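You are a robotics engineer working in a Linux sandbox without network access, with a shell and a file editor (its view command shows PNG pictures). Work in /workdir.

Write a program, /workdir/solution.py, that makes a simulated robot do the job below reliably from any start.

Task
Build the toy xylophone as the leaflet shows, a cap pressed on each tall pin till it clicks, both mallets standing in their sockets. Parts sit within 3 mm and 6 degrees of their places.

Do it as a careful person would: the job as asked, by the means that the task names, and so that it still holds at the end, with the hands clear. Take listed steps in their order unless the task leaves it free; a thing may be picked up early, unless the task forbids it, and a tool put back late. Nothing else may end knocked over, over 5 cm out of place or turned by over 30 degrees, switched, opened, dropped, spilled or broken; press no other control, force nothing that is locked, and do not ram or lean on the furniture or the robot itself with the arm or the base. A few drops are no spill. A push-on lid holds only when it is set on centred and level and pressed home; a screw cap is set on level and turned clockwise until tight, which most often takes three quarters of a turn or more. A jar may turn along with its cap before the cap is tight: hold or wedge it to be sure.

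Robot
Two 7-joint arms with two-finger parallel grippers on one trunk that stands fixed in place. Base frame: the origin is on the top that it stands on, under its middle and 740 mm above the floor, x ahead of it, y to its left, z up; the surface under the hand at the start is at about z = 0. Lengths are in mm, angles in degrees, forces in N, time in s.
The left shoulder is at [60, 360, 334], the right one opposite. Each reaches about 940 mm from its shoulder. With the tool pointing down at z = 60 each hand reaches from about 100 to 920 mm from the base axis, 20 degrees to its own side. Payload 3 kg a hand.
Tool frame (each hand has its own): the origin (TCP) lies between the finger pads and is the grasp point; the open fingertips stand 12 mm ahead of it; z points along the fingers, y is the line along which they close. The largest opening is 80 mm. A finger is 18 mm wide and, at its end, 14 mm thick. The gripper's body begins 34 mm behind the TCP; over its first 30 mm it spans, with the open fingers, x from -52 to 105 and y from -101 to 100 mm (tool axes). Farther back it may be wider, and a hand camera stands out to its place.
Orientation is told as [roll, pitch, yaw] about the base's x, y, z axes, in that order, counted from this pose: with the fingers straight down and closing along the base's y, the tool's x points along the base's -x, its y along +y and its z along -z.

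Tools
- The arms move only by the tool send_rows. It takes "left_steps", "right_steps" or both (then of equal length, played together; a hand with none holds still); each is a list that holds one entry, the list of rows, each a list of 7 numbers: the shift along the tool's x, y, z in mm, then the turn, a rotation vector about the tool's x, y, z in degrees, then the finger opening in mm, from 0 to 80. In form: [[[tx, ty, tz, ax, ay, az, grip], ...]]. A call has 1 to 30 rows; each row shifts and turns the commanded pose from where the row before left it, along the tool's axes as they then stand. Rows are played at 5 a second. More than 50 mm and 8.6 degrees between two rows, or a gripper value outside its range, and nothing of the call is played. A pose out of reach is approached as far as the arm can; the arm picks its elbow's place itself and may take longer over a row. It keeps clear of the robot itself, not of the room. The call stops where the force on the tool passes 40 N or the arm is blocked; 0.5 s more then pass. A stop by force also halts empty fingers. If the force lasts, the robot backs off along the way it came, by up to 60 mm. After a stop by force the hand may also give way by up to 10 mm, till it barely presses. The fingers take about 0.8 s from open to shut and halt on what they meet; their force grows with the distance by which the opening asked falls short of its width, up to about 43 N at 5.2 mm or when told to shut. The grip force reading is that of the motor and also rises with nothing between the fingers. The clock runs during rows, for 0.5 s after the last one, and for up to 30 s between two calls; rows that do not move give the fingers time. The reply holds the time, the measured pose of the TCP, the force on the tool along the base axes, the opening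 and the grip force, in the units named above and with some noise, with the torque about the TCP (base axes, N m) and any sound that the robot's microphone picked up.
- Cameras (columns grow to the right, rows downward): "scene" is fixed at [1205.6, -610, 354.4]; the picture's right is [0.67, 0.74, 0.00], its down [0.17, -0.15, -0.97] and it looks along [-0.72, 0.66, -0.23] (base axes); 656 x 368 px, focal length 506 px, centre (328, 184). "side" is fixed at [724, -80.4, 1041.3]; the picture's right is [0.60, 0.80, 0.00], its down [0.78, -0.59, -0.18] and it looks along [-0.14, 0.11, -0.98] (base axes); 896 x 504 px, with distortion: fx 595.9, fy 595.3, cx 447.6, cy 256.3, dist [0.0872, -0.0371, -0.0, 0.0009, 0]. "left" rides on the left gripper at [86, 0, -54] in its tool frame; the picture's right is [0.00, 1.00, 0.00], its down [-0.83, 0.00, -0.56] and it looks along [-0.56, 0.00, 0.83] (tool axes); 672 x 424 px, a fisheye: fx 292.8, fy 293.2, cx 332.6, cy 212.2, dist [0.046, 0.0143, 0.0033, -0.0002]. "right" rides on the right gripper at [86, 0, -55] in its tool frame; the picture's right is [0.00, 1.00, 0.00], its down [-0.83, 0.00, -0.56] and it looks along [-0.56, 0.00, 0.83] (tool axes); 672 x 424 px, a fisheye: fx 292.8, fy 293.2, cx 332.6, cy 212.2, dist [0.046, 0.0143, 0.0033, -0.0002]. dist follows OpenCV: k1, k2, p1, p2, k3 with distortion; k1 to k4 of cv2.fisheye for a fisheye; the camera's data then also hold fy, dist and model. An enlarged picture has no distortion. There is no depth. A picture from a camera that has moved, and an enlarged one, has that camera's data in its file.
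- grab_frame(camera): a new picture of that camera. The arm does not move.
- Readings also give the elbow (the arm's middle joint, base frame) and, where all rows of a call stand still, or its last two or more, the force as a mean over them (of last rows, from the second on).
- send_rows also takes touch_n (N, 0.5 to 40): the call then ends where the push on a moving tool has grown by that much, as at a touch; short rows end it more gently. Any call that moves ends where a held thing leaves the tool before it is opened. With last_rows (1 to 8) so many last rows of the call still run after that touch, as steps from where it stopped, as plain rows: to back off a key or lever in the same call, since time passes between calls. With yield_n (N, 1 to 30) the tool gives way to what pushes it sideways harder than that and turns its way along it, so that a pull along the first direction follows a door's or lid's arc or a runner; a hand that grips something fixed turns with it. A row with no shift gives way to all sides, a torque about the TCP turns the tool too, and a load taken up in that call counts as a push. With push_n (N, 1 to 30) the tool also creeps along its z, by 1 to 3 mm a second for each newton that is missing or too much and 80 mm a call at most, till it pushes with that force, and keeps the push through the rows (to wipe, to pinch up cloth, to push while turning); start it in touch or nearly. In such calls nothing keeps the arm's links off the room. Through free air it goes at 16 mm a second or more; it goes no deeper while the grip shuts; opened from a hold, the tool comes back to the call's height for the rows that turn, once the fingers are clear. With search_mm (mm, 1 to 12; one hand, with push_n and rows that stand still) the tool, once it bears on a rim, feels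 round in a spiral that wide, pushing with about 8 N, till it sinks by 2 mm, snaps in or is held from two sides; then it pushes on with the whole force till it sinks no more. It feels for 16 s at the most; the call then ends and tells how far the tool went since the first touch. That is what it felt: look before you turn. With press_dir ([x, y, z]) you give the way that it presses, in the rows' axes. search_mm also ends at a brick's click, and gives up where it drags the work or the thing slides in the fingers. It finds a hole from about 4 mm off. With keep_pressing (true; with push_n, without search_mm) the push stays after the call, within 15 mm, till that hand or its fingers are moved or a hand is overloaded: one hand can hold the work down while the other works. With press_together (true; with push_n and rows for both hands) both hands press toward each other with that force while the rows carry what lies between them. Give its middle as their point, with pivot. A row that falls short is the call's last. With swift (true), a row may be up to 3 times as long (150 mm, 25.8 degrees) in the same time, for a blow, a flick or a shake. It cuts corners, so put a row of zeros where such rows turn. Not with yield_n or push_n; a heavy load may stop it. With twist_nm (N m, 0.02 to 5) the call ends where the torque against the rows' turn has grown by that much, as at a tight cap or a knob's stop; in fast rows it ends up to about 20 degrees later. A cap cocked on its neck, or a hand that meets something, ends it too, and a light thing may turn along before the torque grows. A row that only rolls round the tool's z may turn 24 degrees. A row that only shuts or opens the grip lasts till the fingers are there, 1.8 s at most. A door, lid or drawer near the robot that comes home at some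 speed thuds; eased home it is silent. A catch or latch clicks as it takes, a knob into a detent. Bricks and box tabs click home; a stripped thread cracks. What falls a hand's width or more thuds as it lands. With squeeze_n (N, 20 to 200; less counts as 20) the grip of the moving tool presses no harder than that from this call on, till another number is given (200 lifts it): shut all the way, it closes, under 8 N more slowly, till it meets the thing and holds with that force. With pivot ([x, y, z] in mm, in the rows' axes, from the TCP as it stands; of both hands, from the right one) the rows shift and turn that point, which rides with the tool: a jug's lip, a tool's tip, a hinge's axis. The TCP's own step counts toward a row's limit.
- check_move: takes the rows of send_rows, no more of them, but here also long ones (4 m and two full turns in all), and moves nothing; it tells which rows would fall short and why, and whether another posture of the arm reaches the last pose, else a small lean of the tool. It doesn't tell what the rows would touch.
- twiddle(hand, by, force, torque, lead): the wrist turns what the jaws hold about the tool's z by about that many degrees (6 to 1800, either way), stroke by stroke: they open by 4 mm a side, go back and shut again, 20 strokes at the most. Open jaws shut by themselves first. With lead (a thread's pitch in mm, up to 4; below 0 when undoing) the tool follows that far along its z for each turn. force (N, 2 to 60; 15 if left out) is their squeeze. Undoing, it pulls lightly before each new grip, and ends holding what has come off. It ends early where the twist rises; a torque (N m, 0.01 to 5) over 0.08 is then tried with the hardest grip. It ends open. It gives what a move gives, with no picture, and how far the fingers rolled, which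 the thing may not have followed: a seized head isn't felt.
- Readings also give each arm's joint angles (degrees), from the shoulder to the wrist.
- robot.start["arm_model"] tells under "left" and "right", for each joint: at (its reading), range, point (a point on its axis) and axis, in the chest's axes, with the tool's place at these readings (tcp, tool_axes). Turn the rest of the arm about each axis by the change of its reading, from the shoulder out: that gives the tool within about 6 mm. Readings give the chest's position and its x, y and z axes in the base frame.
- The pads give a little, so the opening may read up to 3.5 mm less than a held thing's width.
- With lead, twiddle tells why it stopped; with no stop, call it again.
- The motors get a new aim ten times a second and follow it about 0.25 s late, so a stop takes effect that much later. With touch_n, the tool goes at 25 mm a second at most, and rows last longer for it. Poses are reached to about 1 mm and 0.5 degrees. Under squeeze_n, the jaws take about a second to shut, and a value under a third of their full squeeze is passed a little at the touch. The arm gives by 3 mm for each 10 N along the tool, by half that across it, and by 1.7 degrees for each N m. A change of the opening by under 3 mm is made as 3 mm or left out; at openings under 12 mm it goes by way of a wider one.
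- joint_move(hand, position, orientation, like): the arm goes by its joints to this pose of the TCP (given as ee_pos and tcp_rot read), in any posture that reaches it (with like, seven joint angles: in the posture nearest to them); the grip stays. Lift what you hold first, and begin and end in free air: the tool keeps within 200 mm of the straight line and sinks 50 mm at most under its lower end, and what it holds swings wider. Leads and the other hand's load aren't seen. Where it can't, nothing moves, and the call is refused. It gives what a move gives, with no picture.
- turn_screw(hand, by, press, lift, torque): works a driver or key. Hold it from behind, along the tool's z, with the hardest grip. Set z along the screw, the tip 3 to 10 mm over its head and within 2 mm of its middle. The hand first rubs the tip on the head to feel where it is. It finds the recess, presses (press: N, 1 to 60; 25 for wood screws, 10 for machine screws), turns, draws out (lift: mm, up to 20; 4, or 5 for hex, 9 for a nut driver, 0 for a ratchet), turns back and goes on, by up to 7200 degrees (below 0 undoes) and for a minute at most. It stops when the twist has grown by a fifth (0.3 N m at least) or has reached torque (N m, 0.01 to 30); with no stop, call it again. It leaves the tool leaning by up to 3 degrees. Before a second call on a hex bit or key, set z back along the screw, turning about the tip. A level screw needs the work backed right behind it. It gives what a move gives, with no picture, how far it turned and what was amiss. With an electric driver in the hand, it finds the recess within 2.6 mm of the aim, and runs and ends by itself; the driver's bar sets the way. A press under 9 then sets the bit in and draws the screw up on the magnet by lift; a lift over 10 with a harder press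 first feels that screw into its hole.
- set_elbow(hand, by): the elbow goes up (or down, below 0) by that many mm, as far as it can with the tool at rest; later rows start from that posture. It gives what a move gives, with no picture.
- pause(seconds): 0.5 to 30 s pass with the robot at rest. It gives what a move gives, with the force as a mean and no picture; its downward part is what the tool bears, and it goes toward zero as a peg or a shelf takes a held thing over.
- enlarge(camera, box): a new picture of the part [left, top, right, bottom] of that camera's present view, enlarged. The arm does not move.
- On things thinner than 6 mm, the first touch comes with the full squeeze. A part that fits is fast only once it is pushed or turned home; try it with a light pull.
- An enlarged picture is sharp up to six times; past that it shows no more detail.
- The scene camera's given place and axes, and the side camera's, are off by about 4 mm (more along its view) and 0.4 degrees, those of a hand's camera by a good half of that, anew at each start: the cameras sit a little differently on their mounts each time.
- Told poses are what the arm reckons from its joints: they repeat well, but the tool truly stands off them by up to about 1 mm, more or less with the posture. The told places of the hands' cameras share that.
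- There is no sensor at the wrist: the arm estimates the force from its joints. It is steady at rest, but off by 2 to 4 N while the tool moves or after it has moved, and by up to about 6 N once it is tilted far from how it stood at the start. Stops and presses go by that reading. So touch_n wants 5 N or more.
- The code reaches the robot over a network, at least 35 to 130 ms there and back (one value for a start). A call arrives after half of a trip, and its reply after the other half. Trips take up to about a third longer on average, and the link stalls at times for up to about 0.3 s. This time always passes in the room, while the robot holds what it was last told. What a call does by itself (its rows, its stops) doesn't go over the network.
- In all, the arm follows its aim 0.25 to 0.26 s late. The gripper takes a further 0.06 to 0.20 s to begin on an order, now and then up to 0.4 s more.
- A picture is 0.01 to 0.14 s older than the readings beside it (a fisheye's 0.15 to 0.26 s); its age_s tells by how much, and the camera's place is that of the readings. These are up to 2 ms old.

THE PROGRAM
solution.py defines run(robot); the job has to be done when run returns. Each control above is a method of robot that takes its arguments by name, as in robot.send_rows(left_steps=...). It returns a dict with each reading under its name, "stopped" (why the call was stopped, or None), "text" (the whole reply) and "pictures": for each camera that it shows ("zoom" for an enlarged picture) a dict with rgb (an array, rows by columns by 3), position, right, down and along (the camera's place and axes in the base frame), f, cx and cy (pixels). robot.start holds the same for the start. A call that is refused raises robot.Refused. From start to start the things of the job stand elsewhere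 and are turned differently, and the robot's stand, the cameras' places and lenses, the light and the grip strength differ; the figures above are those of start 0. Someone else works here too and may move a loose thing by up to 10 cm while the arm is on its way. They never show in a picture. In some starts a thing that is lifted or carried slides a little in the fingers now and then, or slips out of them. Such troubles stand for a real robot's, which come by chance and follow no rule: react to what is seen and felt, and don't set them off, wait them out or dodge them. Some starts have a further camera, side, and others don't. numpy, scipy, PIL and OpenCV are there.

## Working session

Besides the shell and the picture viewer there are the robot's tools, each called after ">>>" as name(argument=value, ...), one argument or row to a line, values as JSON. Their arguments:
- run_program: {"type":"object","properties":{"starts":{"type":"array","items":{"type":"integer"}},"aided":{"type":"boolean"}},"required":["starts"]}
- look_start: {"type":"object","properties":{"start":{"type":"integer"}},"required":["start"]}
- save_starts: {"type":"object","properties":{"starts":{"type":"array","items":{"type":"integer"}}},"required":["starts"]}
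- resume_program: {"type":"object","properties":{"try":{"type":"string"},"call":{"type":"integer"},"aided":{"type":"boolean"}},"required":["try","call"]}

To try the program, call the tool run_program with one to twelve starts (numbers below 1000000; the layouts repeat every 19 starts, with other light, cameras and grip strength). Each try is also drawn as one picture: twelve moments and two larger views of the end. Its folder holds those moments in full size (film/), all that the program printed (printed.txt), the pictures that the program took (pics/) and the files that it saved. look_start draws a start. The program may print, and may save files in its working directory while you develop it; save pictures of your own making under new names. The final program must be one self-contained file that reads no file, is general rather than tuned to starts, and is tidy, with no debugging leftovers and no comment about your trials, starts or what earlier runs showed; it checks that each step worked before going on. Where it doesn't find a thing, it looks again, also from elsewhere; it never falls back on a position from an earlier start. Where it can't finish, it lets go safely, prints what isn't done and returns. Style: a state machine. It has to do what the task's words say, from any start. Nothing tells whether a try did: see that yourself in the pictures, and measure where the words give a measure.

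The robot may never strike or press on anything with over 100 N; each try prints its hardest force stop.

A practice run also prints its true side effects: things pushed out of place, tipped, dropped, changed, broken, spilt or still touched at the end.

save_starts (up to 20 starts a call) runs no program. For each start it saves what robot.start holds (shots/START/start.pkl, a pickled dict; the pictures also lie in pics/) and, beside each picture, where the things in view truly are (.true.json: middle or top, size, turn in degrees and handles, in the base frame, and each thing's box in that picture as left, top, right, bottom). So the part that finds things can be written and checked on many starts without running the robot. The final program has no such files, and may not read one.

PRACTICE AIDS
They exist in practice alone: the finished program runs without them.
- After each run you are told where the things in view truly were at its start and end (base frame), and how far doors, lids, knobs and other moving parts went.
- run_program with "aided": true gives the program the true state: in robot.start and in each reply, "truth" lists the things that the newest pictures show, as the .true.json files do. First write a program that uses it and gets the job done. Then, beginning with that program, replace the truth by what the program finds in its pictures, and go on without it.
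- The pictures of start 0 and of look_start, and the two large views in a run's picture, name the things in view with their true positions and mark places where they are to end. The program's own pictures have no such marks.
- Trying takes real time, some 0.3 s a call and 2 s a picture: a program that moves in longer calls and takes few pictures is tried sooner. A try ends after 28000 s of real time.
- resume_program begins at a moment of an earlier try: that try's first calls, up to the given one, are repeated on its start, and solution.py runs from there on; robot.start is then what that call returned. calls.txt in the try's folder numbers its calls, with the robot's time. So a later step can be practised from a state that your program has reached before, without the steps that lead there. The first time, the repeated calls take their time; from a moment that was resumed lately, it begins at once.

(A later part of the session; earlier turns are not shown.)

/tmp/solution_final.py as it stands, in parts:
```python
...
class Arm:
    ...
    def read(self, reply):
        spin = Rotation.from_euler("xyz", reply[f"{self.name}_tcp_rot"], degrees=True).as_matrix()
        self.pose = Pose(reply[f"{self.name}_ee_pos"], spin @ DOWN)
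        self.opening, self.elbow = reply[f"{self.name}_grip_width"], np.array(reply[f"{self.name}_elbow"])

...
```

```bash
cd /workdir && md5sum solution.py /tmp/solution_final.py && python3 -c "import ast;ast.parse(open('solution.py').read());print('parses')" && wc -l solution.py && grep -nE "open\(|pickle|imwrite|imread|truth|json" solution.py | head
```

```text
abd57995afdc1e80243bf006f064d303  solution.py
abd57995afdc1e80243bf006f064d303  /tmp/solution_final.py
parses
1991 solution.py
```

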